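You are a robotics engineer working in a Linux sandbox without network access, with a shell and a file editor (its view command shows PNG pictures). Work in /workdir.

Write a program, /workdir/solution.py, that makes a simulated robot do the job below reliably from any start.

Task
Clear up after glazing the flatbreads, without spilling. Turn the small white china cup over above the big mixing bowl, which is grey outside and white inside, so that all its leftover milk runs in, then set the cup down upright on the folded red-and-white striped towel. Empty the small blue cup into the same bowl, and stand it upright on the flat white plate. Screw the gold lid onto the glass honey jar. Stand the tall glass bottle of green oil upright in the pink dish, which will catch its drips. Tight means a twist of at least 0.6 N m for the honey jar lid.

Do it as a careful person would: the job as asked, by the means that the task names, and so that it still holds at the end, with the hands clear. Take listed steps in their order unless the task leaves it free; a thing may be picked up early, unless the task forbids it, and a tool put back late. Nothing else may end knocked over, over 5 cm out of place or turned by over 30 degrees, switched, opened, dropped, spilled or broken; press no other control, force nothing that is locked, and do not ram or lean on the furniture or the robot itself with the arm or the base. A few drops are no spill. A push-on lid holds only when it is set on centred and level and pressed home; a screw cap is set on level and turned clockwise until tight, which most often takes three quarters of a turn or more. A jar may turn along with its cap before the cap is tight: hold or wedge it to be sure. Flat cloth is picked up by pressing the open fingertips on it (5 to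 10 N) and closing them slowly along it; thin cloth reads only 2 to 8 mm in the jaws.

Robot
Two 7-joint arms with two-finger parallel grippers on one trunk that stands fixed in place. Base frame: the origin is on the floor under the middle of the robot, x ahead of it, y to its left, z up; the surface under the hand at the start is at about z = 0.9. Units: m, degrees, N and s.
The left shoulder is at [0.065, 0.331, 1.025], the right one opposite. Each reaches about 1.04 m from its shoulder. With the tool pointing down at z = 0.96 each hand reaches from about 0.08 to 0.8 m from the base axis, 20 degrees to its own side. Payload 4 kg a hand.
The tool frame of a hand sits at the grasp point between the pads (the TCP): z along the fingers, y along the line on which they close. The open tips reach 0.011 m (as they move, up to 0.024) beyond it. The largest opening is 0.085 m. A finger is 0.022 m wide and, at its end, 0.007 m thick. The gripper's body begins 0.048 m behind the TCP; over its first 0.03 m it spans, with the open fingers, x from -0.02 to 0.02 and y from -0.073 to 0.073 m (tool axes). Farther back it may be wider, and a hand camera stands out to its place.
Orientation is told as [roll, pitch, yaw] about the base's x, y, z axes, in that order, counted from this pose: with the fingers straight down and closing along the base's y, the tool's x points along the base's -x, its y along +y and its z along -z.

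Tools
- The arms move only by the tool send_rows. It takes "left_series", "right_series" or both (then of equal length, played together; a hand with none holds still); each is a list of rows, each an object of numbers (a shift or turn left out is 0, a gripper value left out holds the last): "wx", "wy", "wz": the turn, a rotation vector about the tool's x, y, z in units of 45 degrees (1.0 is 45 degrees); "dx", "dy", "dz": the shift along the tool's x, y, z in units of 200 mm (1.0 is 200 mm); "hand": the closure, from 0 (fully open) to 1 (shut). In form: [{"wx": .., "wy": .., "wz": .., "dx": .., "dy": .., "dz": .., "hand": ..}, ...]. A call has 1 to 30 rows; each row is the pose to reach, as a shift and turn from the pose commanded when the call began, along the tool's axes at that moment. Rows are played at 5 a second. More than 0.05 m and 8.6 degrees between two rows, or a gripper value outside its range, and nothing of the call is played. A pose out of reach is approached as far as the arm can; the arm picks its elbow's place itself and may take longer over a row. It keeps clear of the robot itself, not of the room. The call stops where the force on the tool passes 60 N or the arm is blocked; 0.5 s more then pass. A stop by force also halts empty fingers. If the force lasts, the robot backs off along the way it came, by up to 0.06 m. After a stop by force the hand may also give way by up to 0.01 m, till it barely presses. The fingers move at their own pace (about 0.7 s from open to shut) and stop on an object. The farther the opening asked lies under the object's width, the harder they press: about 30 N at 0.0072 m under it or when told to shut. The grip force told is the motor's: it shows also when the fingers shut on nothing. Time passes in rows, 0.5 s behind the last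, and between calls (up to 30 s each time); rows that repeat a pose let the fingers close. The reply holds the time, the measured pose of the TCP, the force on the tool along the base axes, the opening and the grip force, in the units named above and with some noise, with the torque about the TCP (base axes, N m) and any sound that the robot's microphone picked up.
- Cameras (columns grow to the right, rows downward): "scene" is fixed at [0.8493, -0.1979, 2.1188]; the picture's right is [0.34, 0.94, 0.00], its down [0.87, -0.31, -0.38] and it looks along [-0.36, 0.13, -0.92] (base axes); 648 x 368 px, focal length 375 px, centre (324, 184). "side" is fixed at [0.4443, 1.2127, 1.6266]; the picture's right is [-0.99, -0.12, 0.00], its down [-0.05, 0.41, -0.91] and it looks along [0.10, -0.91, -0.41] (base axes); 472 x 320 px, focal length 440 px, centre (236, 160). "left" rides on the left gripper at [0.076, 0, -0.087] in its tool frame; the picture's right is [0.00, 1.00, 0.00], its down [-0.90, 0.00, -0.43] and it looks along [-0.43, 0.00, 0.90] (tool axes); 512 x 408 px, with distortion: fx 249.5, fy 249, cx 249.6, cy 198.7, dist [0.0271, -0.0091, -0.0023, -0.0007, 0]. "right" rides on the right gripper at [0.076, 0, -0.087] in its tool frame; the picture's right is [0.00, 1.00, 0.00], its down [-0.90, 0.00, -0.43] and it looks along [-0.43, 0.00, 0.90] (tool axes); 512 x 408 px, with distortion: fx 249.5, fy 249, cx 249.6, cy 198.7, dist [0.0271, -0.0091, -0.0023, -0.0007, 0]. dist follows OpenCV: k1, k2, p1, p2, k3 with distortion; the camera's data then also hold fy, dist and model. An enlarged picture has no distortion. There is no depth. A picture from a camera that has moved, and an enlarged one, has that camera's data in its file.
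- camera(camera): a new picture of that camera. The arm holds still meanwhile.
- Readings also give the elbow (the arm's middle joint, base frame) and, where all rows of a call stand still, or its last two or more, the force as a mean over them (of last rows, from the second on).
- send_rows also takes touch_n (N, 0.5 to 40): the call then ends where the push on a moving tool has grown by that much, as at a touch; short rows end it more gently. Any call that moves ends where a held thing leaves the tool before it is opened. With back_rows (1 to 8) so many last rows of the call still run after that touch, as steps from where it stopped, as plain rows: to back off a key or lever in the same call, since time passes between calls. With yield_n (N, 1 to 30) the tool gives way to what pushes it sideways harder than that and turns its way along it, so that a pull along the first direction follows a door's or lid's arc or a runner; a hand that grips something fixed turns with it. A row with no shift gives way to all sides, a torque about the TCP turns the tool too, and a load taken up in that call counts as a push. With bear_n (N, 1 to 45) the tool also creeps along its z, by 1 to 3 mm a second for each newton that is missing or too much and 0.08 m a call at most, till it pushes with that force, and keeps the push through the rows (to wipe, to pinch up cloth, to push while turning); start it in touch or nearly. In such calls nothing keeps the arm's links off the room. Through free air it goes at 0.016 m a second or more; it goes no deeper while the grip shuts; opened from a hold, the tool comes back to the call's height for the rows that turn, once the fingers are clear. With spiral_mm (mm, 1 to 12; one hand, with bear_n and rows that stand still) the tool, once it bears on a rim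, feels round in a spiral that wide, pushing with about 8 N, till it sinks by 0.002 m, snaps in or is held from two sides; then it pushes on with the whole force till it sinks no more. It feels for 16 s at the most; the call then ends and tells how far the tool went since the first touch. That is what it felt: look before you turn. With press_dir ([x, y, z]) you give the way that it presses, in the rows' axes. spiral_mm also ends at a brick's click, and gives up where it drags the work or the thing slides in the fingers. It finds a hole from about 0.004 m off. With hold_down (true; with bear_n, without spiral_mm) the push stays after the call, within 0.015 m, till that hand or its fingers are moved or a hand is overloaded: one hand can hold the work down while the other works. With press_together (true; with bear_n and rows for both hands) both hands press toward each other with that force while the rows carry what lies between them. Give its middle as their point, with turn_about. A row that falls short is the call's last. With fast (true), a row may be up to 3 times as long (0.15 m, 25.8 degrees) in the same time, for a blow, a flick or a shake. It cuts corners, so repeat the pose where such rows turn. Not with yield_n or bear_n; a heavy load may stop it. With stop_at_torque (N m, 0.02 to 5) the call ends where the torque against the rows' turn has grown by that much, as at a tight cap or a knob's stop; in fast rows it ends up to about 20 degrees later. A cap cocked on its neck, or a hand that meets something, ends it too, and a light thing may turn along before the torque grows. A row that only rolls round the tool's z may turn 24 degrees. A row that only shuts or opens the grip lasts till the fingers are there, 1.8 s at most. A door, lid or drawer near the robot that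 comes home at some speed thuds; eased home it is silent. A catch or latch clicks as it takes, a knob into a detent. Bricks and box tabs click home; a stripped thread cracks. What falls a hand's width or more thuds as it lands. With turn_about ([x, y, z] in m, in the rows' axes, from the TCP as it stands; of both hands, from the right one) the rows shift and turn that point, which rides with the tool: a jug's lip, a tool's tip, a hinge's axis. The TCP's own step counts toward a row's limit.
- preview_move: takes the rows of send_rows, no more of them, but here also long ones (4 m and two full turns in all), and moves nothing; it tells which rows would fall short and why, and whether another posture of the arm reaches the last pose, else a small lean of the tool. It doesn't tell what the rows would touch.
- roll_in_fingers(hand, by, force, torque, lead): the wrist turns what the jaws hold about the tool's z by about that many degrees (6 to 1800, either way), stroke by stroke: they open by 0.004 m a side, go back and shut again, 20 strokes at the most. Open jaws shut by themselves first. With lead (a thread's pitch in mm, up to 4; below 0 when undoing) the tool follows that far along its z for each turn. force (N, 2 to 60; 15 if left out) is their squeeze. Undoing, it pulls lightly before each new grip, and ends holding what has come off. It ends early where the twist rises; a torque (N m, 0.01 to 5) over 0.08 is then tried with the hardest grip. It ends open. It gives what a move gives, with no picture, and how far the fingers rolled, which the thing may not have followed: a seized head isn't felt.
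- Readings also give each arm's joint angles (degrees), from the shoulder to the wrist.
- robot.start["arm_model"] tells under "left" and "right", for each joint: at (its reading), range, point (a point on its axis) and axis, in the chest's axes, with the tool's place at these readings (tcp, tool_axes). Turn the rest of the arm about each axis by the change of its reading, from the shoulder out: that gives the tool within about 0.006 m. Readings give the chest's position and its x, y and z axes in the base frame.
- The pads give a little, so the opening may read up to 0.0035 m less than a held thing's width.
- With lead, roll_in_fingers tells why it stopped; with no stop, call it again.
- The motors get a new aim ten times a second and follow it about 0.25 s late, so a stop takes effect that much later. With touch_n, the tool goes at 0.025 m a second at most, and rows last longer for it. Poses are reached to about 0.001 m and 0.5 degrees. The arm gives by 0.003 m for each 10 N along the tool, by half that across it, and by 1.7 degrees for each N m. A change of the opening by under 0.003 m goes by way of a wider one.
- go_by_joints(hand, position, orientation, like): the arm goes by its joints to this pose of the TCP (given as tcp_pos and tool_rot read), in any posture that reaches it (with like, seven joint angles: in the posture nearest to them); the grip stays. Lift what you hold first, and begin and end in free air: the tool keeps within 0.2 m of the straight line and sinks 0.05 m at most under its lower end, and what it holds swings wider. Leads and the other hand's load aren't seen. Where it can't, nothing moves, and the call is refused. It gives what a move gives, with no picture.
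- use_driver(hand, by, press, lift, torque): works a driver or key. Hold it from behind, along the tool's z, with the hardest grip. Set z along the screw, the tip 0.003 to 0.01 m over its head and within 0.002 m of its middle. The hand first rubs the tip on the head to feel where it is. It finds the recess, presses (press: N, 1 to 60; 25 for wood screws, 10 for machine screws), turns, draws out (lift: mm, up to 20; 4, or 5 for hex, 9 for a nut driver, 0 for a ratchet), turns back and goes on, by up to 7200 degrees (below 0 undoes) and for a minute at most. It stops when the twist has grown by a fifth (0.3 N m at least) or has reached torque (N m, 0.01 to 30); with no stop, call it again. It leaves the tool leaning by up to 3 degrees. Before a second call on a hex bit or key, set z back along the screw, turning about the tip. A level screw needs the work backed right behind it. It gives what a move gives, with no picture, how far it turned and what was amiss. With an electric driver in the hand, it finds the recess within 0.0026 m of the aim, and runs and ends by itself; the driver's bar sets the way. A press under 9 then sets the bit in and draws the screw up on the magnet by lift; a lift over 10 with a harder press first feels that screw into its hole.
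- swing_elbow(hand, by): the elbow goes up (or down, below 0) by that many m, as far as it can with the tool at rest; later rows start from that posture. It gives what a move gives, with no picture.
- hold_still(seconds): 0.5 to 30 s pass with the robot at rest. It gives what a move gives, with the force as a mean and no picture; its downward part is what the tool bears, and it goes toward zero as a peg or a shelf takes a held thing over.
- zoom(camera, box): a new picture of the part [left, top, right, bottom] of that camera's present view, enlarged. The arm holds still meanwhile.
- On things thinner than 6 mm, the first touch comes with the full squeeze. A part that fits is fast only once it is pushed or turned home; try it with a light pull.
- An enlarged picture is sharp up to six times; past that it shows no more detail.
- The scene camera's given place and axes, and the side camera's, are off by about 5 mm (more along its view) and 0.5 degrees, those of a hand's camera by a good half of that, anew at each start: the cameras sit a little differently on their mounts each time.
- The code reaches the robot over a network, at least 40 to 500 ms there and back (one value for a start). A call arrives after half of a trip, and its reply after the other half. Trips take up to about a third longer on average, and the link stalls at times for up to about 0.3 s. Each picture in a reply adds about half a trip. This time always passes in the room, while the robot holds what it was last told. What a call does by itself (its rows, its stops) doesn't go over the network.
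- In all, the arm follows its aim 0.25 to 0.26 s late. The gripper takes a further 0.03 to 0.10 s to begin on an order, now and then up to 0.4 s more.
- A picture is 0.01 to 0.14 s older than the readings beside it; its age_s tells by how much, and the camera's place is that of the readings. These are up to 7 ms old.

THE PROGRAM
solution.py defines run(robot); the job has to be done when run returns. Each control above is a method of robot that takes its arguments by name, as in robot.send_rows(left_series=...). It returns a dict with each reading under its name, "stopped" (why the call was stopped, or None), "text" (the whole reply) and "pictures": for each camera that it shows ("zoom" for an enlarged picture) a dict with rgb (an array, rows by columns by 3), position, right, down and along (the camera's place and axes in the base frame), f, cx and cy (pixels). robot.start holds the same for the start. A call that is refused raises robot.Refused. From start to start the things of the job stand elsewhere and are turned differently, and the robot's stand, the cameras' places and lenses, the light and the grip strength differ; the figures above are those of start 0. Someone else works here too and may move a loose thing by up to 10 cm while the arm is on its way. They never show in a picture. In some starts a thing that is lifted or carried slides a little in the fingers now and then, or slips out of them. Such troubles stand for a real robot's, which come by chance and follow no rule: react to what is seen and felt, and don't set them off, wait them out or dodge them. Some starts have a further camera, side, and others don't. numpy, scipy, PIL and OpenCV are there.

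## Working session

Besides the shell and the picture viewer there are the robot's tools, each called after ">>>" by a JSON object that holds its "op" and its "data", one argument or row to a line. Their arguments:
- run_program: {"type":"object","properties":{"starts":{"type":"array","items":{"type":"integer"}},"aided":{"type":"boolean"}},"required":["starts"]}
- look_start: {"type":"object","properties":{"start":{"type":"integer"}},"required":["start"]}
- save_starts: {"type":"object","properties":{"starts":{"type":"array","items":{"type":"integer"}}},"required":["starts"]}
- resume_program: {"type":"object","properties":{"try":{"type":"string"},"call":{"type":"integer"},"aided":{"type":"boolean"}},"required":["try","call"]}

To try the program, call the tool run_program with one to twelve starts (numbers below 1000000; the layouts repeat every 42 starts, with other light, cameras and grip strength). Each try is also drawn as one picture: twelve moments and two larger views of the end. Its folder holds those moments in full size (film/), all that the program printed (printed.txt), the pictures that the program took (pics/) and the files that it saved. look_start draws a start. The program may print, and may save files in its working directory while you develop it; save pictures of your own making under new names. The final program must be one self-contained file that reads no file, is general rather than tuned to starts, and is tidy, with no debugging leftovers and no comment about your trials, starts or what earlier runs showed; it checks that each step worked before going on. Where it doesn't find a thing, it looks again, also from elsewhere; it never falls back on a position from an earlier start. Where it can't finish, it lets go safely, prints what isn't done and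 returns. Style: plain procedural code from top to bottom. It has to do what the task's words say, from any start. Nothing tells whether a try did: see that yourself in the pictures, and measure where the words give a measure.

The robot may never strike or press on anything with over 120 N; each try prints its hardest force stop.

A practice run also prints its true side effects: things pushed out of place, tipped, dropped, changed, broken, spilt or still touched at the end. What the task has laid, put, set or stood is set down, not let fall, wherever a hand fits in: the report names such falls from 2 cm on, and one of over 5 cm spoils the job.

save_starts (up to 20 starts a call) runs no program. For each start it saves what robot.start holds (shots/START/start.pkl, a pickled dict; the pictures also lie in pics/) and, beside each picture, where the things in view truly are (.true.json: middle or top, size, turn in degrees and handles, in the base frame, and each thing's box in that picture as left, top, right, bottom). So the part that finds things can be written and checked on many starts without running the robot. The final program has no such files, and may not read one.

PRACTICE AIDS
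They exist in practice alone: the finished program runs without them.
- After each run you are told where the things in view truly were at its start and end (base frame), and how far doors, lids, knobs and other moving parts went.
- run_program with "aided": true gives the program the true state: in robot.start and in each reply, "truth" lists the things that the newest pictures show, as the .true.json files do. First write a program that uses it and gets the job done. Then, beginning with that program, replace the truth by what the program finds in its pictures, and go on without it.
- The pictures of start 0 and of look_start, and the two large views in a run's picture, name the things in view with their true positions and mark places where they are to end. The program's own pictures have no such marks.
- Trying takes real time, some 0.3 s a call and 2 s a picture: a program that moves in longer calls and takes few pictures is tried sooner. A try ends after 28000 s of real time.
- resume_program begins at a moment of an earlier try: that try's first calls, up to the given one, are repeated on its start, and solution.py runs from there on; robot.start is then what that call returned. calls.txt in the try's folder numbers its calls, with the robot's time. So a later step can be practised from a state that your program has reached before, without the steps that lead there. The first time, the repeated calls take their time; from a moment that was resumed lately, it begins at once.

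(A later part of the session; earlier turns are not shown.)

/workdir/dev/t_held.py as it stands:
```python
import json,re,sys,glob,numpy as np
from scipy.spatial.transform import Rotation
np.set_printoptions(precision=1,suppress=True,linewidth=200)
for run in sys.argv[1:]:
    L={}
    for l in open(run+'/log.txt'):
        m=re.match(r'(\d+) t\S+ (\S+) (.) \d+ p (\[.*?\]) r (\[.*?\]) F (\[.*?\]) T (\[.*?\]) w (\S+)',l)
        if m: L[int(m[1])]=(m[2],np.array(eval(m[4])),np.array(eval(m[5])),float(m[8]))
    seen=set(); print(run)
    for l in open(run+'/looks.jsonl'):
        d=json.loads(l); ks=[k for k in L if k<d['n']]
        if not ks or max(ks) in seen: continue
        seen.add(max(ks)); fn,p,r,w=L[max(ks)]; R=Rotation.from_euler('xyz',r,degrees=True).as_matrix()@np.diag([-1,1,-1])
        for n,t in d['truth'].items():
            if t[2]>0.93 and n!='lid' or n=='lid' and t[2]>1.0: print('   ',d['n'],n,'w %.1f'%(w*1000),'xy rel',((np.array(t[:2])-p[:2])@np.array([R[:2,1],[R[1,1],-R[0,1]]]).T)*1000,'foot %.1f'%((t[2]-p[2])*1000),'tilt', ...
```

```bash
cd /workdir; awk '/ENTER bottle/{f=1} f' runs/014_start96/log.txt | head -100 | cut -c1-250; python3 dev/t_held.py runs/014_start96 runs/014_start114 runs/014_start94
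```

```text
== ENTER bottle left cost 48 [  0.423   0.511   1.308 -70.     86.      0.   ] [0. 0. 0.]
158 t364.7 carry_bottle/set_fingers l 1 p [0.4221, 0.5112, 1.3081] r [-0.3, 86.0, 110.0] F [-0.4, 0.4, 0.6] T [0.04, -0.02, 0.03] w 0.0849 q [84, -50, 103, 69, -38, 100, 86] 
   look spot bottle left 159 err [-5.4  1.5] score 0.62 off 4
!!!! Trying to stand the oil bottle in the dish: the left hand has no clear way with the bottle (take).
160 t367.8 attempt/back_off l 5 p [0.3933, 0.5913, 1.3129] r [0.4, 86.0, 110.2] F [0.4, -0.5, 0.2] T [0.02, 0.03, 0.0] w 0.0849 q [88, -57, 102, 50, -34, 112, 78] 
161 t368.9 back_off/set_fingers l 1 p [0.3934, 0.5911, 1.313] r [0.3, 86.0, 110.1] F [-0.1, 0.5, -0.2] T [-0.02, 0.02, -0.01] w 0.0849 q [88, -57, 102, 50, -34, 112, 78] 
162 t370.1 back_off/set_fingers r 1 p [0.167, -0.5566, 1.3081] r [-0.1, 18.0, 115.2] F [-0.1, -0.3, 0.1] T [0.0, -0.02, -0.03] w 0.0852 q [-60, -15, 2, 72, 1, 105, -1] 
163 t374.4 travel/go_to_posture l 0 p [0.2892, 0.7649, 1.6486] r [-80.0, 39.8, 155.5] F [0.2, 0.5, -0.2] T [-0.04, -0.01, 0.04] w 0.0849 q [24, -11, 59, 42, 28, 61, 42] 
164 t379.3 travel/go_to_posture l 0 p [0.1666, 0.5559, 1.3081] r [0.0, 18.1, -115.1] F [0.2, 0.6, 0.0] T [0.01, -0.03, 0.02] w 0.0849 q [-62, -15, 2, 72, 1, 105, -1] 
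   look spot bottle sceneZ 165 err [-11.9   1. ] score 0.92 off 16
   look spot dish sceneZ 166 err [-14.6  -2.5] score 0.94 off 15
167 t388.4 travel/go_to_posture l 0 p [0.392, 0.4355, 1.3155] r [-15.2, 20.8, 123.4] F [0.4, -0.2, 0.5] T [0.01, 0.0, -0.01] w 0.0849 q [60, -19, 60, 66, 8, 99, 58] 
168 t391.9 travel/go_to_posture l 0 p [0.4036, 0.5044, 1.3076] r [0.9, 86.1, 121.0] F [-0.9, 0.2, 1.0] T [-0.03, 0.02, 0.03] w 0.0849 q [71, -46, 98, 81, -41, 90, 90] 
== ENTER bottle left cost 44 [  0.404   0.504   1.308 -60.     86.      0.   ] [0. 0. 0.]
169 t393.1 carry_bottle/set_fingers l 1 p [0.4035, 0.5041, 1.3076] r [0.6, 86.0, 120.7] F [-0.6, 0.2, -0.3] T [-0.02, 0.0, -0.01] w 0.0849 q [71, -46, 98, 81, -41, 90, 90] 
   look spot bottle left 170 err [-4.2  2.5] score 0.79 off 4
!!!! Trying to stand the oil bottle in the dish: the left hand has no clear way with the bottle (take).
171 t396.1 attempt/back_off l 5 p [0.3622, 0.5782, 1.3143] r [0.8, 86.0, 120.9] F [0.6, -0.7, -0.7] T [0.01, 0.04, 0.0] w 0.0849 q [72, -51, 100, 67, -37, 102, 84] 
172 t397.2 back_off/set_fingers l 1 p [0.3622, 0.578, 1.3144] r [0.6, 86.0, 120.7] F [-0.2, 0.0, -0.7] T [-0.03, 0.02, -0.01] w 0.0849 q [72, -51, 100, 68, -37, 102, 84] 
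173 t398.4 back_off/set_fingers r 1 p [0.1672, -0.5565, 1.3082] r [-0.1, 18.0, 115.2] F [0.4, 0.4, -0.3] T [0.04, 0.01, 0.02] w 0.0852 q [-60, -15, 2, 72, 1, 105, -1] 
174 t403.7 travel/go_to_posture l 0 p [0.479, 0.4811, 1.3856] r [11.2, 36.1, -153.3] F [0.5, -0.6, 0.1] T [-0.01, 0.02, 0.01] w 0.0849 q [4, 0, 34, 53, -13, 90, 2] 
175 t407.5 travel/go_to_posture l 0 p [0.1668, 0.5558, 1.3079] r [-0.1, 18.3, -114.9] F [0.2, -0.7, -0.6] T [-0.03, 0.02, -0.02] w 0.0849 q [-62, -15, 1, 72, 1, 105, -1] 
   look spot bottle sceneZ 176 err [-12.    0.8] score 0.93 off 14
   look spot dish sceneZ 177 err [-14.6  -2.5] score 0.94 off 15
178 t413.6 travel/go_to_posture l 0 p [0.3976, 0.161, 1.3014] r [19.9, 9.4, 178.3] F [-1.5, -0.1, 0.3] T [0.0, 0.0, 0.01] w 0.0849 q [-4, 3, -18, 60, -17, 103, -16] 
179 t417.8 go_to_posture/go_to_posture l 0 p [0.2432, 0.2943, 1.4686] r [-0.5, 56.9, 135.1] F [-0.7, 0.0, 0.8] T [0.01, 0.0, -0.03] w 0.0849 q [10, -27, 30, 64, -38, 106, 43] 
180 t422.2 go_to_posture/go_to_posture l 0 p [0.4241, 0.5135, 1.3077] r [1.1, 86.0, 111.0] F [-0.2, 0.5, -0.4] T [0.01, 0.05, 0.0] w 0.0849 q [85, -50, 105, 68, -39, 101, 87] 
== ENTER bottle left cost 45 [  0.425   0.514   1.308 -70.     86.      0.   ] [0. 0. 0.]
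181 t423.4 carry_bottle/set_fingers l 1 p [0.4239, 0.5135, 1.308] r [0.8, 85.9, 110.8] F [1.0, -0.2, -0.5] T [0.04, 0.01, -0.01] w 0.0849 q [85, -50, 105, 68, -39, 101, 87] 
   look spot bottle left 182 err [-2.2 -7.5] score 0.60 off 4
!!!! Trying to stand the oil bottle in the dish: the left hand has no clear way with the bottle (take).
183 t426.6 attempt/back_off l 5 p [0.3947, 0.593, 1.3138] r [1.0, 85.9, 111.0] F [0.2, -0.3, -1.4] T [0.0, 0.02, -0.03] w 0.0849 q [88, -58, 101, 49, -33, 112, 77] 
184 t427.7 back_off/set_fingers l 1 p [0.3947, 0.5929, 1.3137] r [0.8, 85.9, 110.8] F [0.8, 0.0, 0.3] T [0.01, 0.01, 0.02] w 0.0849 q [88, -58, 101, 49, -33, 112, 77] 
185 t428.8 back_off/set_fingers r 1 p [0.1672, -0.5565, 1.3082] r [-0.1, 18.0, 115.2] F [0.0, 0.2, -0.9] T [-0.02, -0.01, 0.01] w 0.0852 q [-60, -15, 2, 72, 1, 105, -1] 
186 t435.3 travel/go_to_posture l 0 p [0.4513, 0.7471, 1.1595] r [-23.6, 14.8, -159.8] F [0.1, -0.1, 0.3] T [0.03, -0.02, 0.0] w 0.0849 q [-30, 20, 11, 68, 14, 72, 15] 
187 t438.3 travel/go_to_posture l 0 p [0.1671, 0.5564, 1.3085] r [-0.2, 18.1, -115.1] F [-1.3, 0.2, 0.4] T [0.0, -0.03, 0.02] w 0.0849 q [-62, -15, 1, 72, 1, 105, -1] 
   look spot bottle sceneZ 188 err [-14.4  -1.4] score 0.94 off 16
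   look spot towel sceneZ 189 err [-10.9  -5. ] score 0.62 off 13
   look spot white cup sceneZ 190 err [-12.4  -2.4] score 0.82 off 19
   look spot bottle sceneZ 191 err [-14.3  -1.2] score 0.93 off 14
   look spot plate sceneZ 192 err [-14.4   0.7] score 0.78 off 14
   look spot blue cup sceneZ 193 err [-13.6  -3.8] score 0.87 off 16
   look spot bottle sceneZ 194 err [-13.7  -2.1] score 0.94 off 14
   look spot dish sceneZ 195 err [-14.6  -2.5] score 0.94 off 15
196 t451.6 travel/go_to_posture l 0 p [0.3183, 0.4894, 1.6297] r [-42.1, 60.5, 151.1] F [-1.1, -0.2, 0.1] T [0.01, -0.01, 0.0] w 0.0849 q [14, -12, 34, 23, 1, 98, 27] 
197 t455.8 travel/go_to_posture l 0 p [0.4019, 0.501, 1.3074] r [-2.5, 86.1, 117.5] F [-0.1, -0.2, -0.4] T [0.02, 0.02, -0.01] w 0.0849 q [71, -47, 96, 82, -40, 89, 89] 
== ENTER bottle left cost 44 [  0.402   0.501   1.308 -60.     86.      0.   ] [0. 0. 0.]
198 t456.9 carry_bottle/set_fingers l 1 p [0.4019, 0.501, 1.3076] r [-2.8, 86.0, 117.3] F [0.0, -0.4, 0.1] T [-0.02, 0.01, -0.02] w 0.0849 q [70, -47, 96, 82, -40, 89, 89] 
   look spot bottle left 199 err [-4.4  1.6] score 0.79 off 4
200 t459.7 stand_bottle/carry_bottle l 4 p [0.4318, 0.4482, 1.2378] r [-2.7, 86.2, 117.3] F [1.0, 0.5, 0.0] T [-0.02, 0.0, 0.03] w 0.0849 q [73, -48, 97, 97, -40, 76, 100] 
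201 t463.4 stand_bottle/carry_bottle l 14 p [0.4647, 0.3924, 1.2377] r [-2.6, 86.0, 117.4] F [0.3, -0.1, 0.2] T [0.01, 0.03, -0.01] w 0.0849 q [77, -46, 96, 102, -44, 68, 102] 
202 t465.2 grip/set_fingers l 1 p [0.465, 0.3935, 1.2379] r [-2.9, 86.0, 117.2] F [1.2, 1.5, 0.4] T [0.02, 0.01, 0.04] w 0.0295 q [77, -46, 96, 102, -44, 68, 102] 
203 t469.3 stand_bottle/carry_bottle l 12 p [0.4646, 0.3931, 1.2941] r [-0.8, 85.6, 119.2] F [0.2, 0.7, -15.5] T [0.11, 0.01, -0.01] w 0.0313 q [75, -41, 92, 96, -46, 72, 95] 
   look spot dish sceneZ 204 err [-14.5  -2.5] score 0.94 off 15
205 t477.7 stand_bottle/carry_bottle l 30 p [0.8973, 0.3077, 1.2948] r [5.1, 85.5, 169.9] F [-0.4, 0.1, -16.0] T [0.03, 0.05, -0.02] w 0.0313 q [145, -42, 124, 68, -64, 0, 98] 
   MOVED dish [0.9, 0.311, 0.92] -> [0.998, 0.31, 0.92] tilt 0
   look spot dish sceneZ 206 err [-15.7  -3.4] score 0.94 off 113
!!!! Trying to stand the oil bottle in the dish: the left hand has no clear way with the bottle (carry).
207 t482.1 put_down/lower l 21 p [0.8945, 0.3082, 1.2612] r [-2.8, 86.1, 162.1] F [-1.5, 0.1, -5.2] T [0.07, -0.03, 0.05] w 0.0313 q [139, -53, 104, 74, -53, -13, 103] {'stopped': "stopped in row 14 (left hand): the force on the tool changed by as mu
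208 t485.2 release/set_fingers l 1 p [0.896, 0.3082, 1.2557] r [2.1, 86.1, 167.0] F [0.2, 0.7, -0.6] T [0.0, 0.0, 0.02] w 0.0851 q [139, -54, 103, 74, -51, -14, 103] 
209 t487.2 attempt/back_off l 5 p [0.8152, 0.3308, 1.2616] r [2.1, 86.1, 167.1] F [0.4, 0.6, -0.4] T [0.01, -0.02, -0.03] w 0.0851 q [125, -53, 91, 90, -45, -20, 97] 
210 t488.4 back_off/set_fingers l 1 p [0.8155, 0.3303, 1.2617] r [2.1, 86.1, 167.0] F [0.0, -0.3, 0.4] T [0.03, 0.0, -0.01] w 0.0851 q [125, -53, 91, 90, -45, -20, 97] 
211 t489.5 back_off/set_fingers r 1 p [0.1672, -0.5565, 1.3082] r [-0.1, 18.0, 115.2] F [0.4, 0.5, 0.4] T [0.05, 0.03, -0.01] w 0.0852 q [-60, -15, 2, 72, 1, 105, -1] 
212 t493.8 go_to_posture/go_to_posture l 0 p [0.5826, 0.4995, 1.3718] r [-50.5, 70.2, 123.9] F [-1.0, -0.6, 0.5] T [0.05, 0.0, -0.03] w 0.0851 q [54, -23, 65, 96, -22, 22, 60] 
213 t498.1 go_to_posture/go_to_posture l 0 p [0.2664, 0.6658, 1.0529] r [-8.8, 5.1, -144.9] F [-0.2, 0.0, -0.1] T [0.02, -0.01, 0.01] w 0.0851 q [-19, 7, 40, 100, 2, 66, 22] 
214 t501.2 travel/go_to_posture l 0 p [0.1672, 0.5555, 1.3085] r [0.1, 18.2, -115.1] F [-0.3, -0.5, -0.6] T [-0.02, -0.02, -0.02] w 0.0851 q [-63, -15, 1, 72, 1, 105, -1] 
   MOVED bottle [0.893, 0.307, 1.132] -> [0.876, 0.311, 1.096] tilt 0
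   look spot bottle sceneZ 215 err [-12.6   2.5] score 0.91 off 8
   look spot dish sceneZ 216 err [-14.9  -3.5] score 0.95 off 18
217 t507.4 go_to_posture/go_to_posture l 0 p [0.5716, 0.5727, 1.1908] r [-5.2, 37.7, -175.7] F [0.0, -0.5, 0.1] T [0.0, -0.03, -0.03] w 0.0851 q [-61, 12, -38, 81, -1, 52, 21] 
218 t511.2 go_to_posture/go_to_posture l 0 p [0.7523, 0.3585, 1.3086] r [-1.4, 85.7, 158.6] F [0.2, -0.6, 0.2] T [-0.03, 0.01, -0.03] w 0.0851 q [-64, 40, -82, 89, 2, 0, 38] 
== ENTER bottle left cost 28 [  0.752   0.358   1.308 -20.     86.      0.   ] [0. 0. 0.]
219 t512.3 carry_bottle/set_fingers l 1 p [0.7524, 0.3585, 1.3081] r [-1.0, 85.7, 159.0] F [-0.1, -1.0, 0.4] T [0.01, -0.01, 0.03] w 0.0851 q [-64, 40, -83, 89, 2, 0, 38] 
   look spot bottle left 220 err [-5.  2.] score 0.77 off 3
221 t515.1 make_room/carry_bottle l 4 p [0.8038, 0.3361, 1.238] r [-1.2, 85.8, 158.6] F [-0.2, 0.7, 1.0] T [-0.01, -0.01, 0.02] w 0.0851 q [-53, 48, -75, 89, 5, -8, 40] 
222 t518.9 make_room/carry_bottle l 14 p [0.867, 0.314, 1.2372] r [-0.8, 85.7, 159.1] F [-0.4, 0.4, -0.1] T [0.02, 0.02, -0.01] w 0.0851 q [-42, 50, -67, 77, 5, -5, 40] 
223 t520.6 grip/set_fingers l 1 p [0.867, 0.3143, 1.2373] r [1.9, 86.1, 161.8] F [0.0, -1.5, 0.3] T [-0.04, -0.01, 0.02] w 0.0298 q [-42, 50, -68, 77, 5, -6, 41] 
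224 t524.9 make_room/carry_bottle l 12 p [0.8667, 0.3143, 1.2951] r [4.1, 85.6, 164.0] F [0.3, -0.1, -15.8] T [0.04, 0.1, 0.0] w 0.0298 q [-40, 45, -65, 70, 2, 3, 37] 
   look spot dish sceneZ 225 err [-14.9  -3.3] score 0.95 off 15
226 t533.3 make_room/carry_bottle l 30 p [0.7344, 0.3221, 1.295] r [2.9, 85.7, 147.7] F [-0.1, 0.1, -16.1] T [0.08, 0.23, 0.0] w 0.0298 q [-63, 53, -93, 85, 7, 14, 46] 
   look spot dish sceneZ 227 err [-14.7  -3.3] score 0.95 off 15
228 t535.4 carry_bottle/hanging_offset l 0 p [0.7343, 0.3214, 1.2946] r [1.7, 85.8, 146.6] F [-0.4, 0.3, -16.1] T [0.07, 0.11, 0.0] w 0.0298 q [-63, 53, -93, 85, 7, 14, 47] 
229 t536.9 carry_bottle/hanging_offset l 0 p [0.7343, 0.3214, 1.2946] r [1.7, 85.8, 146.6] F [0.0, 0.1, -16.4] T [0.06, 0.13, -0.03] w 0.0298 q [-63, 53, -93, 85, 7, 14, 47] 
230 t538.3 carry_bottle/hanging_offset l 0 p [0.7343, 0.3214, 1.2946] r [1.7, 85.8, 146.6] F [-0.6, 0.1, -15.1] T [0.08, 0.09, -0.01] w 0.0298 q [-63, 53, -93, 85, 7, 14, 47] 
231 t541.2 make_room/carry_bottle l 10 p [0.7262, 0.3277, 1.2946] r [1.5, 85.8, 146.4] F [0.5, -0.4, -15.8] T [0.07, 0.1, 0.01] w 0.0298 q [-65, 54, -94, 86, 7, 14, 47] 
232 t545.9 carry_bottle/lower l 19 p [0.7267, 0.3267, 1.2374] r [0.7, 86.2, 145.5] F [1.6, 0.0, -8.2] T [0.06, -0.01, 0.01] w 0.0298 q [-65, 59, -93, 93, 9, 8, 50] {'stopped': "stopped in row 19 (left hand): the force on the tool changed by as much a
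233 t548.8 release/set_fingers l 1 p [0.7277, 0.3274, 1.2362] r [-1.4, 86.3, 143.5] F [0.3, 0.1, -0.2] T [0.03, 0.0, 0.01] w 0.0849 q [-65, 60, -93, 93, 10, 8, 50] 
234 t551.0 make_room/carry_bottle l 6 p [0.6436, 0.3833, 1.2346] r [-1.8, 86.3, 143.1] F [-0.2, -0.3, 0.2] T [0.03, 0.02, 0.02] w 0.0849 q [-80, 62, -101, 102, 10, 13, 51] 
235 t554.5 go_to_posture/go_to_posture l 0 p [0.5119, 0.5711, 1.0652] r [4.3, 22.9, -178.9] F [-0.1, 0.0, 0.1] T [0.01, 0.0, 0.03] w 0.0849 q [-72, 23, -49, 87, 4, 58, 27] 
236 t557.9 go_to_posture/go_to_posture l 0 p [0.1667, 0.556, 1.3088] r [0.1, 18.2, -114.9] F [0.6, -0.1, 0.6] T [0.03, 0.0, 0.0] w 0.0849 q [-63, -15, 1, 72, 0, 105, -1] 
   MOVED bottle [0.742, 0.316, 1.153] -> [0.735, 0.321, 1.096] tilt 0
   look spot bottle sceneZ 237 err [-12.3  -2.5] score 0.93 off 20
   look spot dish sceneZ 238 err [-14.7  -3.3] score 0.95 off 15
239 t564.3 go_to_posture/go_to_posture l 0 p [0.5097, 0.8089, 1.4417] r [8.5, 65.0, -111.0] F [0.4, -0.9, 0.1] T [-0.04, -0.01, 0.0] w 0.0849 q [-19, 15, 30, 50, 8, 53, -20] 
REFUSED go_by_joints {'hand': 'left', 'position': [0.8934009626077507, 0.23949007225459712, 1.596027321651054], 'orientation': [-146.79329226968719, 57.789744291966066, 41.50199671473691], 'like': [25.336505201332745, 44.56639418941541, 60.4588816062
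240 t568.4 travel/go_to_posture l 0 p [0.8572, 0.1268, 1.3769] r [51.3, 52.3, -133.7] F [-0.4, 0.0, 0.3] T [-0.01, 0.0, 0.02] w 0.0849 q [19, 37, 13, 28, -7, 48, -33] 
241 t571.4 travel/go_to_posture l 0 p [0.983, 0.228, 1.0014] r [0.6, 70.1, -159.4] F [0.2, 0.1, 0.0] T [-0.06, -0.04, 0.02] w 0.0849 q [31, 69, 47, 44, 19, 21, -68] 
== ENTER dish left cost 38 [ 0.959  0.293  1.001 20.    70.     0.   ] [ 0.    -0.071  0.   ]
   look spot dish left 242 err [-3.7 -3.9] score 0.86 off 5
243 t574.5 stand_bottle/draw_dish l 3 p [1.0209, 0.2388, 0.9699] r [-0.2, 69.9, -160.2] F [-0.5, 0.1, 0.9] T [-0.02, 0.01, 0.02] w 0.0344 q [24, 76, 43, 28, 17, 27, -65] 
runs/014_start96
    35 white cup w 9.7 xy rel [-38.7  -4.6] foot -46.6 tilt 2
    37 white cup w 9.2 xy rel [-38.2  -5.2] foot -46.5 tilt 2
    43 white cup w 8.9 xy rel [-38.5  -6.4] foot -49.7 tilt 4
    65 blue cup w 9.1 xy rel [39.4 -6.6] foot -52.5 tilt 5
    67 blue cup w 8.3 xy rel [39.1 -9.7] foot -56.0 tilt 10
    73 blue cup w 8.2 xy rel [39.3 -8.9] foot -55.3 tilt 10
    103 lid w 59.6 xy rel [-0.1 -0.9] foot -21.9 tilt 0
    153 lid w 85.2 xy rel [-310.1  269.3] foot -251.4 tilt 0
    159 lid w 84.9 xy rel [ 323.7 -618.3] foot -251.1 tilt 0
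    165 lid w 84.9 xy rel [463.3 596.7] foot -251.1 tilt 0
    170 lid w 84.9 xy rel [ 404.6 -557.3] foot -250.6 tilt 0
    176 lid w 84.9 xy rel [460.6 598.6] foot -250.9 tilt 0
    182 lid w 84.9 xy rel [ 323.  -621.5] foot -251.0 tilt 0
    188 lid w 84.9 xy rel [462.4 597.9] foot -251.5 tilt 0
    199 lid w 84.9 xy rel [ 401.6 -555.5] foot -250.6 tilt 0
    204 bottle w 31.3 xy rel [ 0.1 -7. ] foot -359.1 tilt 0
    204 lid w 31.3 xy rel [ 401.  -431.4] foot -237.1 tilt 0
    206 bottle w 31.3 xy rel [1.8 4. ] foot -362.8 tilt 4
    206 lid w 31.3 xy rel [619.4 416.6] foot -237.8 tilt 0
    215 lid w 85.1 xy rel [462.9 596.4] foot -251.5 tilt 0
    220 lid w 85.1 xy rel [650.4 209.6] foot -251.1 tilt 0
    225 bottle w 29.8 xy rel [-0.1 -9.9] foot -337.1 tilt 0
    225 lid w 29.8 xy rel [648.5 331.1] foot -238.1 tilt 0
    227 bottle w 29.8 xy rel [ 0.6 -9.7] foot -339.0 tilt 0
    227 lid w 29.8 xy rel [642.5  38.1] foot -238.0 tilt 0
    237 lid w 84.9 xy rel [461.5 598.2] foot -251.8 tilt 0
    242 lid w 84.9 xy rel [161.6 750.8] foot 55.6 tilt 0
    253 lid w 84.9 xy rel [464.4 596.1] foot -250.9 tilt 0
    258 lid w 84.9 xy rel [ 640.9 -145.3] foot -251.1 tilt 0
    263 bottle w 30.3 xy rel [ -0. -10.] foot -337.7 tilt 0
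    263 lid w 30.3 xy rel [642.8 -21.2] foot -237.7 tilt 0
    265 bottle w 30.3 xy rel [ 0.3 -9.5] foot -337.4 tilt 0
    265 lid w 30.3 xy rel [571.6 460.6] foot -238.4 tilt 0
    275 lid w 85.2 xy rel [461.4 598.3] foot -251.1 tilt 0
    281 lid w 60.1 xy rel [609.8 288. ] foot 66.8 tilt 0
    286 lid w 60.1 xy rel [463.4 596.8] foot -250.9 tilt 0
runs/014_start114
    37 white cup w 7.9 xy rel [38.9 -7.8] foot -55.1 tilt 7
    39 white cup w 7.9 xy rel [38.8 -7.6] foot -55.4 tilt 7
    45 white cup w 7.9 xy rel [39.3 -7.5] foot -55.0 tilt 7
    47 white cup w 7.9 xy rel [38.5 -7.9] foot -55.5 tilt 7
    71 blue cup w 8.3 xy rel [-38.4  -7.3] foot -52.6 tilt 5
    73 blue cup w 7.9 xy rel [-39.2  -8.3] foot -55.9 tilt 7
    79 blue cup w 7.9 xy rel [-38.8  -9. ] foot -56.3 tilt 7
    116 lid w 58.8 xy rel [-0.5 -0.1] foot -14.4 tilt 0
    163 lid w 85.3 xy rel [-357.2 -110.1] foot -243.8 tilt 0
    186 lid w 85.2 xy rel [ 178.2 -649.1] foot -316.6 tilt 0
    188 lid w 84.7 xy rel [ 840.1 -179. ] foot -316.3 tilt 0
    190 lid w 85.2 xy rel [906.3 636.6] foot -316.1 tilt 0
    194 lid w 85.3 xy rel [-247.6 -139.6] foot -315.7 tilt 0
    196 lid w 85.3 xy rel [ 177.8 -172.9] foot -315.6 tilt 0
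    198 lid w 85.3 xy rel [476.8 131.4] foot -316.0 tilt 0
    202 lid w 85.3 xy rel [-357.3 -110.8] foot -244.6 tilt 0
    206 lid w 85.3 xy rel [945.4 220.7] foot 63.3 tilt 0
    216 lid w 85.0 xy rel [784.9 807.2] foot -243.5 tilt 0
    221 lid w 85.0 xy rel [ 496.1 -679.4] foot -243.5 tilt 0
    226 bottle w 29.3 xy rel [-1.4  2.8] foot -337.9 tilt 0
    226 lid w 29.3 xy rel [ 494.8 -552.3] foot -231.9 tilt 0
    228 bottle w 29.3 xy rel [0.4 3.5] foot -336.8 tilt 0
    228 lid w 29.3 xy rel [881.  135.6] foot -230.8 tilt 0
    238 lid w 85.0 xy rel [783.7 808.3] foot -244.0 tilt 0
    245 lid w 60.0 xy rel [838.2 165.1] foot 74.2 tilt 0
    251 lid w 59.7 xy rel [788.2 802.8] foot -244.6 tilt 0
    281 lid w 59.7 xy rel [ 177.8 -649.3] foot -316.0 tilt 0
    283 lid w 59.7 xy rel [ 840.2 -178.5] foot -316.2 tilt 0
    285 lid w 59.7 xy rel [906.9 635.3] foot -315.9 tilt 0
    289 lid w 85.3 xy rel [-247.7 -139.9] foot -315.5 tilt 0
    291 lid w 85.3 xy rel [ 178.1 -172.5] foot -316.4 tilt 0
    293 lid w 85.3 xy rel [476.  133.2] foot -315.7 tilt 0
    297 lid w 85.0 xy rel [788.6 803.3] foot -244.2 tilt 0
    319 lid w 85.0 xy rel [ 178.8 -648.6] foot -316.5 tilt 0
    321 lid w 85.0 xy rel [ 841.1 -176.5] foot -316.1 tilt 0
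    323 lid w 85.0 xy rel [905.2 638.7] foot -315.5 tilt 0
    327 lid w 85.3 xy rel [-248.1 -138.8] foot -316.2 tilt 0
    329 lid w 85.3 xy rel [ 178.2 -172.4] foot -315.6 tilt 0
    331 lid w 85.3 xy rel [477.  131.4] foot -315.5 tilt 0
    335 lid w 85.0 xy rel [789.3 802.2] foot -243.7 tilt 0
    357 lid w 85.0 xy rel [ 178.8 -648.5] foot -315.8 tilt 0
    359 lid w 85.0 xy rel [ 840.5 -175.6] foot -316.1 tilt 0
    361 lid w 85.0 xy rel [906.4 635.7] foot -315.8 tilt 0
    365 lid w 85.3 xy rel [-247.6 -139.3] foot -316.1 tilt 0
    367 lid w 85.3 xy rel [ 177.7 -172.5] foot -316.4 tilt 0
    369 lid w 85.3 xy rel [476.8 130.2] foot -316.1 tilt 0
    373 lid w 85.0 xy rel [787.6 803.9] foot -244.1 tilt 0
runs/014_start94
    53 white cup w 8.4 xy rel [38.9 -6.6] foot -50.4 tilt 5
    55 white cup w 8.4 xy rel [38.3 -6.8] foot -51.1 tilt 4
    61 white cup w 7.6 xy rel [38.7 -9. ] foot -56.8 tilt 9
    83 blue cup w 9.2 xy rel [-38.9  -5.2] foot -52.0 tilt 3
    85 blue cup w 9.2 xy rel [-38.2  -5.5] foot -51.6 tilt 3
    91 blue cup w 9.2 xy rel [-38.7  -5.2] foot -51.8 tilt 3
    117 lid w 58.5 xy rel [0. 0.] foot -20.9 tilt 1
    156 lid w 85.3 xy rel [-419.8  -26.1] foot -250.5 tilt 1
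    163 lid w 85.0 xy rel [123.9 754.4] foot -250.2 tilt 1
    168 bottle w 29.6 xy rel [ 0.7 -3. ] foot -338.7 tilt 0
    168 lid w 29.6 xy rel [124.6 893.1] foot -237.7 tilt 1
    170 bottle w 29.6 xy rel [ 0.3 -2.4] foot -338.3 tilt 0
    170 lid w 29.6 xy rel [707.8 415.6] foot -236.3 tilt 1
    180 lid w 85.4 xy rel [758.9 704.1] foot -250.6 tilt 1
```

```bash
cd /workdir; ls runs/014_start84/pics | tail -22; ls runs/014_start96/pics | sed -n '150,190p' | tr '\n' ' '; cat dev/grid.py; ls runs/014_start96/film
```

```text
207_zoom.json
207_zoom.png
208_zoom.json
208_zoom.png
209_zoom.json
209_zoom.png
210_zoom.json
210_zoom.png
211_zoom.json
211_zoom.png
212_zoom.json
212_zoom.png
213_zoom.json
213_zoom.png
214_zoom.json
214_zoom.png
215_zoom.json
215_zoom.png
216_zoom.json
216_zoom.png
217_scene.json
217_scene.png
228_zoom.png 233_left.json 233_left.png 238_zoom.json 238_zoom.png 241_zoom.json 241_zoom.png 250_zoom.json 250_zoom.png 251_zoom.json 251_zoom.png 256_left.json 256_left.png 261_zoom.json 261_zoom.png 263_zoom.json 263_zoom.png 274_zoom.json 274_zoom.png 275_zoom.json 275_zoom.png 281_left.json 281_left.png 293_zoom.json 293_zoom.png 294_zoom.json 294_zoom.png 298_left.json 298_left.png 303_zoom.json 303_zoom.png 306_zoom.json 306_zoom.png 316_zoom.json 316_zoom.png 317_zoom.json 317_zoom.png 318_zoom.json 318_zoom.png 319_zoom.json 319_zoom.png import sys,cv2,numpy as np,os
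out=sys.argv[1]; ncol=int(sys.argv[2]); H=int(sys.argv[3]); fs=sys.argv[4:]
ims=[]
for f in fs:
    im=cv2.imread(f); s=H/im.shape[0]
    im=cv2.resize(im,None,fx=s,fy=s,interpolation=cv2.INTER_AREA if s<1 else cv2.INTER_CUBIC)
    cv2.putText(im,os.path.basename(f)[:-4],(3,14),0,0.45,(0,255,255),1)
    ims.append(im)
h=max(i.shape[0] for i in ims); w=max(i.shape[1] for i in ims)
M=np.zeros((h*((len(ims)+ncol-1)//ncol),w*ncol,3),np.uint8)
for k,i in enumerate(ims): M[(k//ncol)*h:(k//ncol)*h+i.shape[0],(k%ncol)*w:(k%ncol)*w+i.shape[1]]=i
cv2.imwrite(out,M)
00_0s.png
01_25s.png
02_30s.png
03_67s.png
04_109s.png
05_173s.png
06_210s.png
07_299s.png
08_427s.png
09_564s.png
10_628s.png
11_686s.png
```

```bash
cd /workdir; awk '/ENTER white/{f=1} f' runs/014_start94/log.txt | head -50 | cut -c1-250
```

```text
== ENTER white cup right cost 355 [ 0.313  0.175  1.016 60.    40.     0.   ] [ 0.005 -0.039  0.   ]
   MOVED bowl [0.769, -0.188, 0.962] -> [0.819, -0.212, 0.962] tilt 0
   look spot white cup right 30 err [-2.4 -8.2] score 0.79 off 16
31 t41.0 attempt/clear_cup r 4 p [0.3802, 0.2103, 0.9804] r [-0.3, 39.8, -119.9] F [1.0, 0.0, -0.3] T [0.0, 0.0, -0.01] w 0.0342 q [19, 42, -66, 100, 80, 39, -62] 
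32 t43.2 attempt/clear_cup r 8 p [0.3794, 0.2085, 0.9433] r [-0.2, 39.8, -119.9] F [-0.7, 0.3, 0.4] T [0.0, -0.03, 0.01] w 0.0342 q [20, 45, -62, 104, 88, 37, -70] 
33 t44.5 grip/set_fingers r 1 p [0.3802, 0.2089, 0.9444] r [-0.7, 39.8, -120.1] F [0.0, 0.5, 3.0] T [0.09, 0.17, -0.04] w 0.0096 q [20, 45, -63, 103, 88, 37, -69] 
34 t47.0 attempt/clear_cup r 14 p [0.3798, 0.2096, 0.9828] r [-0.1, 40.3, -119.9] F [-0.9, 0.4, 0.1] T [-0.03, -0.07, -0.03] w 0.0002 q [19, 42, -66, 101, 80, 39, -62] {'stopped': 'stopped in row 9 (right hand): the held thing left the tool; the comm
!!!! Trying to empty the white cup into the bowl and stand it on the towel: the right hand fell short (stopped in row 9 (right hand): the held thing left the tool; the commanded pose is now the measured one).
35 t48.2 release/set_fingers r 1 p [0.3802, 0.2091, 0.9816] r [-0.1, 40.2, -120.0] F [-0.1, 0.8, 0.5] T [0.03, 0.02, -0.01] w 0.034 q [19, 42, -66, 101, 80, 39, -62] 
36 t49.9 attempt/back_off r 5 p [0.3544, 0.1615, 1.0467] r [0.0, 40.2, -120.0] F [0.9, 1.0, 0.0] T [-0.03, 0.03, 0.02] w 0.034 q [8, 33, -77, 104, 68, 42, -54] 
37 t51.3 back_off/set_fingers r 1 p [0.3542, 0.1619, 1.0464] r [-0.1, 40.2, -120.0] F [0.1, -0.3, -0.2] T [0.0, 0.05, 0.01] w 0.0853 q [8, 34, -77, 104, 68, 42, -54] 
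38 t52.2 back_off/set_fingers l 1 p [0.1668, 0.5566, 1.3082] r [0.2, 18.1, -115.1] F [-0.1, 0.2, 0.5] T [0.05, 0.01, -0.04] w 0.0855 q [-62, -15, 2, 72, 1, 105, -1] 
39 t55.1 go_to_posture/go_to_posture r 0 p [0.5079, -0.4308, 1.1452] r [21.7, 21.1, 172.7] F [0.1, -1.0, 0.1] T [0.0, 0.01, 0.0] w 0.0853 q [-27, 9, -37, 88, 34, 73, -27] 
40 t57.7 go_to_posture/go_to_posture r 0 p [0.1666, -0.5565, 1.3085] r [0.0, 17.8, 115.0] F [-0.5, 0.3, -0.4] T [0.02, -0.02, 0.0] w 0.0853 q [-62, -15, 1, 72, 1, 105, -1] 
   MOVED white cup [0.351, 0.24, 0.923] -> [0.347, 0.233, 0.923] tilt 0
   look spot bottle sceneZ 41 err [ -8.1 -19. ] score 0.90 off 28
   look spot towel sceneZ 42 err [ -5.2 -13.1] score 0.92 off 21
   look spot white cup sceneZ 43 err [ -7.6 -13.5] score 0.79 off 7
   look spot bowl sceneZ 44 err [-12.   -8.5] score 0.76 off 68
45 t65.9 go_to_posture/go_to_posture r 0 p [0.523, -0.3577, 1.1198] r [9.0, 18.4, -165.2] F [1.0, -0.8, -0.4] T [0.01, -0.01, 0.03] w 0.0853 q [-27, 8, -30, 89, 10, 64, 8] 
46 t68.8 go_to_posture/go_to_posture r 0 p [0.3054, 0.1611, 1.0128] r [0.3, 39.8, -90.0] F [-0.3, 1.1, 1.1] T [0.02, -0.01, 0.01] w 0.0853 q [6, 30, -63, 106, 16, 24, 20] 
== ENTER white cup right cost 357 [ 0.345  0.165  1.016 90.    40.     0.   ] [0.005 0.039 0.   ]
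   look spot white cup right 47 err [ 1.6 -6.5] score 0.73 off 9
48 t70.8 attempt/clear_cup r 4 p [0.3096, 0.2223, 0.9805] r [0.0, 39.8, -90.0] F [0.7, -0.3, -0.9] T [-0.01, 0.0, 0.01] w 0.0338 q [21, 36, -52, 100, 20, 21, 15] 
49 t73.1 attempt/clear_cup r 8 p [0.3099, 0.2228, 0.9437] r [0.0, 39.8, -90.0] F [-0.2, -1.0, -0.6] T [-0.01, 0.01, 0.02] w 0.0338 q [24, 38, -47, 103, 22, 15, 14] 
50 t74.3 grip/set_fingers r 1 p [0.3101, 0.2226, 0.9437] r [0.3, 39.8, -89.9] F [-0.8, -0.7, -0.1] T [0.0, -0.08, -0.04] w 0.0096 q [24, 38, -47, 103, 22, 15, 14] 
51 t78.0 attempt/clear_cup r 14 p [0.31, 0.2234, 1.1083] r [-0.1, 39.8, -90.1] F [0.3, -0.1, -2.0] T [0.01, 0.1, 0.01] w 0.0084 q [16, 30, -62, 85, 16, 42, 16] 
52 t84.6 clear_cup/carry r 29 p [0.6684, -0.1771, 1.1064] r [0.2, 39.9, -179.8] F [0.9, -0.5, -1.9] T [0.11, 0.0, -0.01] w 0.0084 q [6, 20, -21, 86, 33, 42, -41] 
   look spot bowl sceneZ 53 err [-10.3  -9.1] score 0.76 off 19
54 t87.0 clear_cup/carry r 7 p [0.7957, -0.1792, 1.1071] r [0.0, 39.8, -160.3] F [-0.2, 0.7, -1.5] T [0.07, 0.06, -0.02] w 0.0084 q [-7, 39, -34, 58, 23, 48, -3] 
   look spot bowl sceneZ 55 err [-11.3  -8.2] score 0.75 off 19
56 t91.3 attempt/clear_cup r 16 p [0.8176, -0.2032, 1.1343] r [-71.3, 0.1, 134.7] F [0.2, 0.0, -3.2] T [-0.07, 0.02, 0.0] w 0.0084 q [-36, 54, -64, 72, -15, 23, -22] 
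57 t95.0 attempt/clear_cup r 15 p [0.8374, -0.2435, 1.1679] r [-124.4, -75.7, 168.6] F [-0.6, -0.1, -1.9] T [-0.04, -0.05, -0.01] w 0.0084 q [-43, 77, -84, 74, -48, 18, -46] 
58 t97.7 attempt/clear_cup r 0 p [0.8374, -0.2438, 1.1675] r [-124.6, -75.7, 168.8] F [0.3, 0.1, -2.0] T [-0.07, -0.04, -0.04] w 0.0084 q [-43, 77, -84, 74, -48, 18, -46] 
59 t103.2 attempt/clear_cup r 23 p [0.7819, -0.1912, 1.1066] r [-0.1, 40.1, -135.0] F [0.3, -0.4, -1.7] T [0.02, 0.09, -0.02] w 0.0076 q [-20, 48, -56, 50, 20, 60, 29] 
60 t107.7 clear_cup/carry r 19 p [0.4755, -0.1625, 1.1068] r [-0.3, 39.8, -63.4] F [-0.7, 0.1, -2.2] T [-0.1, 0.06, 0.0] w 0.0076 q [-35, 51, -85, 70, 13, 91, 77] 
   look spot towel sceneZ 61 err [ -3.2 -18.2] score 0.93 off 18
62 t112.0 attempt/clear_cup r 17 p [0.4015, -0.0133, 0.9947] r [-0.3, 39.8, -43.0] F [-0.5, -0.7, -1.8] T [-0.07, 0.03, -0.04] w 0.0076 q [-14, 60, -80, 80, 19, 78, 80] 
63 t114.3 clear_cup/lower r 16 p [0.4019, -0.0128, 0.97] r [-0.3, 39.8, -43.1] F [0.2, -0.4, -1.3] T [-0.11, 0.04, 0.01] w 0.0076 q [-14, 62, -80, 82, 21, 76, 80] {'stopped': "stopped in row 9 (right hand): the force on the tool changed by as much as
64 t115.4 release/set_fingers r 1 p [0.4021, -0.0125, 0.9702] r [0.0, 40.1, -42.9] F [0.2, -0.5, 0.1] T [0.0, 0.0, 0.05] w 0.0342 q [-14, 62, -80, 82, 21, 75, 80] 
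65 t117.5 attempt/clear_cup r 7 p [0.4604, -0.067, 1.0496] r [0.1, 40.2, -42.8] F [-0.5, 0.5, 0.1] T [-0.06, -0.05, 0.01] w 0.0342 q [-16, 59, -82, 64, 19, 94, 85] 
66 t118.9 clear_cup/set_fingers r 1 p [0.4604, -0.0669, 1.0493] r [0.0, 40.1, -42.9] F [-0.7, -0.5, -0.2] T [0.01, -0.03, 0.02] w 0.0853 q [-16, 59, -82, 64, 19, 94, 85] 
   MOVED white cup [0.506, -0.137, 1.083] -> [0.419, 0.023, 0.94] tilt 0
   look spot towel right 67 err [12.  -5.9] score 0.47 off 8
   look spot white cup right 68 err [ 4.1 -2.9] score 0.78 off 8
69 t122.5 go_to_posture/go_to_posture r 0 p [0.46, -0.4157, 1.1361] r [-7.0, -0.1, -139.4] F [-1.2, 0.5, 0.7] T [-0.02, 0.02, -0.02] w 0.0853 q [-40, 22, -40, 68, 9, 99, 43] 
70 t125.5 go_to_posture/go_to_posture r 0 p [0.1661, -0.5559, 1.3086] r [-0.3, 18.2, 114.7] F [-0.4, -0.7, -0.2] T [-0.04, 0.0, 0.0] w 0.0853 q [-63, -15, 1, 72, 0, 105, -1] 
   look spot bottle sceneZ 71 err [ -9.3 -17.4] score 0.88 off 24
   look spot plate sceneZ 72 err [-15.3 -15.6] score 0.88 off 34
   look spot blue cup sceneZ 73 err [-10.7 -17.9] score 0.82 off 32
```

```bash
cd /workdir; python3 dev/t_held.py runs/014_* | grep -v "lid w \(8\|2\|3\|60\|59.7\)" | cut -c1-80
```

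```text
runs/014_start101
    61 white cup w 9.5 xy rel [38.6 -4. ] foot -46.7 tilt 2
    63 white cup w 9.5 xy rel [38.8 -3.8] foot -46.8 tilt 2
    69 white cup w 9.5 xy rel [39.2 -4. ] foot -46.7 tilt 2
    71 white cup w 9.5 xy rel [38.3 -3.8] foot -47.3 tilt 2
    92 blue cup w 9.7 xy rel [39.1 -3.8] foot -47.3 tilt 3
    94 blue cup w 9.7 xy rel [38.4 -4. ] foot -47.7 tilt 3
    100 blue cup w 9.7 xy rel [38.6 -4. ] foot -47.7 tilt 3
    126 lid w 58.4 xy rel [0.3 1.2] foot -20.8 tilt 0
    128 lid w 58.4 xy rel [-0.1  0.7] foot -21.1 tilt 0
    193 bottle w 29.3 xy rel [-0.2  6.6] foot -337.9 tilt 0
    195 bottle w 29.3 xy rel [0.3 6.2] foot -337.0 tilt 0
runs/014_start106
    34 white cup w 9.0 xy rel [39.2 -6.7] foot -52.2 tilt 6
    36 white cup w 9.0 xy rel [39.4 -6.1] foot -51.8 tilt 6
    42 white cup w 7.8 xy rel [40.4 -8.6] foot -53.8 tilt 8
    69 blue cup w 10.1 xy rel [38.2 -4.1] foot -45.2 tilt 2
    71 blue cup w 10.1 xy rel [39.2 -4.4] foot -45.8 tilt 2
    77 blue cup w 10.1 xy rel [39.  -3.9] foot -45.2 tilt 2
    103 lid w 58.6 xy rel [-0.5  0.7] foot -21.7 tilt 0
    163 bottle w 29.9 xy rel [0.9 6.9] foot -337.6 tilt 0
    165 bottle w 29.9 xy rel [0.8 6.5] foot -340.5 tilt 0
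runs/014_start111
    37 white cup w 9.3 xy rel [38.4 -5. ] foot -47.2 tilt 2
    39 white cup w 9.3 xy rel [38.5 -5. ] foot -47.5 tilt 2
    41 white cup w 9.3 xy rel [38.3 -5.3] foot -47.4 tilt 2
    47 white cup w 9.3 xy rel [37.9 -5.2] foot -47.9 tilt 2
    49 white cup w 9.3 xy rel [38.1 -4.9] foot -47.6 tilt 3
    70 blue cup w 9.3 xy rel [38.3 -3.9] foot -47.3 tilt 3
    72 blue cup w 9.3 xy rel [38.  -4.6] foot -48.0 tilt 3
    78 blue cup w 9.3 xy rel [38.  -4.3] foot -48.7 tilt 3
    103 lid w 59.2 xy rel [-0.5 -1.6] foot -21.2 tilt 1
    172 bottle w 29.5 xy rel [1.  4.3] foot -338.4 tilt 0
    174 bottle w 29.5 xy rel [0.3 4.2] foot -339.7 tilt 0
runs/014_start114
    37 white cup w 7.9 xy rel [38.9 -7.8] foot -55.1 tilt 7
    39 white cup w 7.9 xy rel [38.8 -7.6] foot -55.4 tilt 7
    45 white cup w 7.9 xy rel [39.3 -7.5] foot -55.0 tilt 7
    47 white cup w 7.9 xy rel [38.5 -7.9] foot -55.5 tilt 7
    71 blue cup w 8.3 xy rel [-38.4  -7.3] foot -52.6 tilt 5
    73 blue cup w 7.9 xy rel [-39.2  -8.3] foot -55.9 tilt 7
    79 blue cup w 7.9 xy rel [-38.8  -9. ] foot -56.3 tilt 7
    116 lid w 58.8 xy rel [-0.5 -0.1] foot -14.4 tilt 0
    226 bottle w 29.3 xy rel [-1.4  2.8] foot -337.9 tilt 0
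    228 bottle w 29.3 xy rel [0.4 3.5] foot -336.8 tilt 0
runs/014_start117
    38 white cup w 9.3 xy rel [-39.4  -4.4] foot -46.7 tilt 2
    40 white cup w 9.3 xy rel [-38.8  -4.1] foot -47.2 tilt 2
    46 white cup w 9.3 xy rel [-39.7  -4.9] foot -47.1 tilt 2
    71 blue cup w 9.2 xy rel [37.9 -4.8] foot -47.0 tilt 3
    73 blue cup w 9.2 xy rel [38.7 -4.8] foot -47.6 tilt 3
    79 blue cup w 9.2 xy rel [38.1 -5.4] foot -47.6 tilt 3
    105 lid w 59.0 xy rel [-0.3  0.1] foot -21.9 tilt 0
    164 bottle w 29.4 xy rel [ 0.7 -6.8] foot -338.6 tilt 1
    166 bottle w 29.4 xy rel [ 1.  -6.2] foot -338.7 tilt 0
    211 bottle w 29.6 xy rel [ 0.6 -6. ] foot -339.1 tilt 1
    213 bottle w 29.6 xy rel [ 1.3 -6.1] foot -338.0 tilt 0
runs/014_start124
    35 white cup w 9.2 xy rel [38.7 -3.9] foot -48.5 tilt 3
    37 white cup w 9.2 xy rel [38.  -3.7] foot -48.2 tilt 3
    43 white cup w 9.2 xy rel [37.8 -4.4] foot -48.7 tilt 3
    66 blue cup w 9.7 xy rel [-38.4  -3.9] foot -47.4 tilt 3
    68 blue cup w 9.2 xy rel [-39.1  -3.3] foot -47.4 tilt 3
    74 blue cup w 9.2 xy rel [-38.4  -4.1] foot -47.7 tilt 3
    100 lid w 59.3 xy rel [ 0.4 -0.3] foot -20.7 tilt 0
    154 bottle w 30.2 xy rel [ 0.3 -4.5] foot -337.0 tilt 1
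    156 bottle w 30.2 xy rel [ 0.6 -2.1] foot -338.7 tilt 0
    189 bottle w 29.0 xy rel [-0.7 -2.7] foot -338.2 tilt 1
    191 bottle w 29.0 xy rel [ 0.8 -1.5] foot -338.3 tilt 0
runs/014_start84
    37 white cup w 9.3 xy rel [-39.1  -4.2] foot -49.3 tilt 3
    39 white cup w 9.3 xy rel [-38.6  -4.1] foot -49.5 tilt 3
    41 white cup w 9.3 xy rel [-39.1  -4.6] foot -49.2 tilt 3
    47 white cup w 9.3 xy rel [-38.7  -5.2] foot -48.9 tilt 3
    49 white cup w 9.3 xy rel [-38.7  -3.3] foot -49.0 tilt 3
    71 blue cup w 8.6 xy rel [-39.6  -7.4] foot -49.5 tilt 5
    73 blue cup w 8.6 xy rel [-39.4  -6.5] foot -50.1 tilt 5
    79 blue cup w 8.6 xy rel [-40.  -7.] foot -49.5 tilt 5
    161 bottle w 29.3 xy rel [ 1.5 -5.8] foot -339.2 tilt 1
    163 bottle w 29.3 xy rel [ 1.6 -3.6] foot -339.5 tilt 0
runs/014_start87
    35 white cup w 9.6 xy rel [38.1 -3.6] foot -48.3 tilt 3
    37 white cup w 9.6 xy rel [38.7 -3.1] foot -47.7 tilt 3
    43 white cup w 7.3 xy rel [ 39.9 -15.4] foot -65.3 tilt 23
    71 blue cup w 9.2 xy rel [-38.7  -5.4] foot -48.5 tilt 3
    73 blue cup w 9.2 xy rel [-38.7  -5.6] foot -48.5 tilt 3
    79 blue cup w 9.2 xy rel [-38.6  -5.1] foot -48.0 tilt 3
    106 lid w 59.4 xy rel [0.4 1. ] foot -20.7 tilt 0
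    159 bottle w 29.7 xy rel [-1. -4.] foot -338.6 tilt 0
    161 bottle w 29.7 xy rel [-0.8 -4.6] foot -337.9 tilt 0
runs/014_start89
    35 white cup w 8.9 xy rel [38.2 -4.2] foot -46.8 tilt 2
    37 white cup w 8.9 xy rel [38.4 -3.6] foot -46.4 tilt 2
    43 white cup w 8.9 xy rel [38.6 -3.9] foot -45.7 tilt 2
    45 white cup w 8.9 xy rel [39.  -4.2] foot -46.5 tilt 2
    80 blue cup w 9.2 xy rel [-38.7  -5.3] foot -46.8 tilt 2
    82 blue cup w 9.2 xy rel [-38.5  -5.3] foot -46.2 tilt 2
    88 blue cup w 9.3 xy rel [-39.   -5.7] foot -46.6 tilt 2
    117 lid w 59.5 xy rel [ 0.2 -0.9] foot -20.9 tilt 0
    119 lid w 59.5 xy rel [-0.3 -0.9] foot -21.3 tilt 0
    177 bottle w 29.8 xy rel [ 1.8 -3.4] foot -338.5 tilt 1
    179 bottle w 29.8 xy rel [ 0.8 -2.3] foot -338.2 tilt 0
runs/014_start92
    36 white cup w 9.3 xy rel [38.5 -3.8] foot -46.8 tilt 2
    38 white cup w 9.3 xy rel [38.  -4.1] foot -46.8 tilt 2
    44 white cup w 8.6 xy rel [39.3 -6.5] foot -50.3 tilt 5
    65 blue cup w 8.8 xy rel [-40.1  -5.8] foot -49.1 tilt 4
    67 blue cup w 8.8 xy rel [-39.5  -5.7] foot -48.6 tilt 4
    73 blue cup w 8.8 xy rel [-39.8  -6.2] foot -49.2 tilt 4
    99 lid w 59.8 xy rel [-0.1 -0.5] foot -20.1 tilt 0
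    101 lid w 59.8 xy rel [ 0.3 -0.4] foot -21.2 tilt 0
    153 bottle w 29.7 xy rel [-0.6  0.3] foot -337.9 tilt 0
    155 bottle w 29.7 xy rel [-0.6  1.5] foot -338.4 tilt 1
    188 bottle w 29.7 xy rel [-1.4  1. ] foot -340.4 tilt 0
    190 bottle w 29.7 xy rel [-0.1  8. ] foot -339.0 tilt 1
runs/014_start94
    53 white cup w 8.4 xy rel [38.9 -6.6] foot -50.4 tilt 5
    55 white cup w 8.4 xy rel [38.3 -6.8] foot -51.1 tilt 4
    61 white cup w 7.6 xy rel [38.7 -9. ] foot -56.8 tilt 9
    83 blue cup w 9.2 xy rel [-38.9  -5.2] foot -52.0 tilt 3
    85 blue cup w 9.2 xy rel [-38.2  -5.5] foot -51.6 tilt 3
    91 blue cup w 9.2 xy rel [-38.7  -5.2] foot -51.8 tilt 3
    117 lid w 58.5 xy rel [0. 0.] foot -20.9 tilt 1
    168 bottle w 29.6 xy rel [ 0.7 -3. ] foot -338.7 tilt 0
    170 bottle w 29.6 xy rel [ 0.3 -2.4] foot -338.3 tilt 0
runs/014_start96
    35 white cup w 9.7 xy rel [-38.7  -4.6] foot -46.6 tilt 2
    37 white cup w 9.2 xy rel [-38.2  -5.2] foot -46.5 tilt 2
    43 white cup w 8.9 xy rel [-38.5  -6.4] foot -49.7 tilt 4
    65 blue cup w 9.1 xy rel [39.4 -6.6] foot -52.5 tilt 5
    67 blue cup w 8.3 xy rel [39.1 -9.7] foot -56.0 tilt 10
    73 blue cup w 8.2 xy rel [39.3 -8.9] foot -55.3 tilt 10
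    103 lid w 59.6 xy rel [-0.1 -0.9] foot -21.9 tilt 0
    204 bottle w 31.3 xy rel [ 0.1 -7. ] foot -359.1 tilt 0
    206 bottle w 31.3 xy rel [1.8 4. ] foot -362.8 tilt 4
    225 bottle w 29.8 xy rel [-0.1 -9.9] foot -337.1 tilt 0
    227 bottle w 29.8 xy rel [ 0.6 -9.7] foot -339.0 tilt 0
    263 bottle w 30.3 xy rel [ -0. -10.] foot -337.7 tilt 0
    265 bottle w 30.3 xy rel [ 0.3 -9.5] foot -337.4 tilt 0
```

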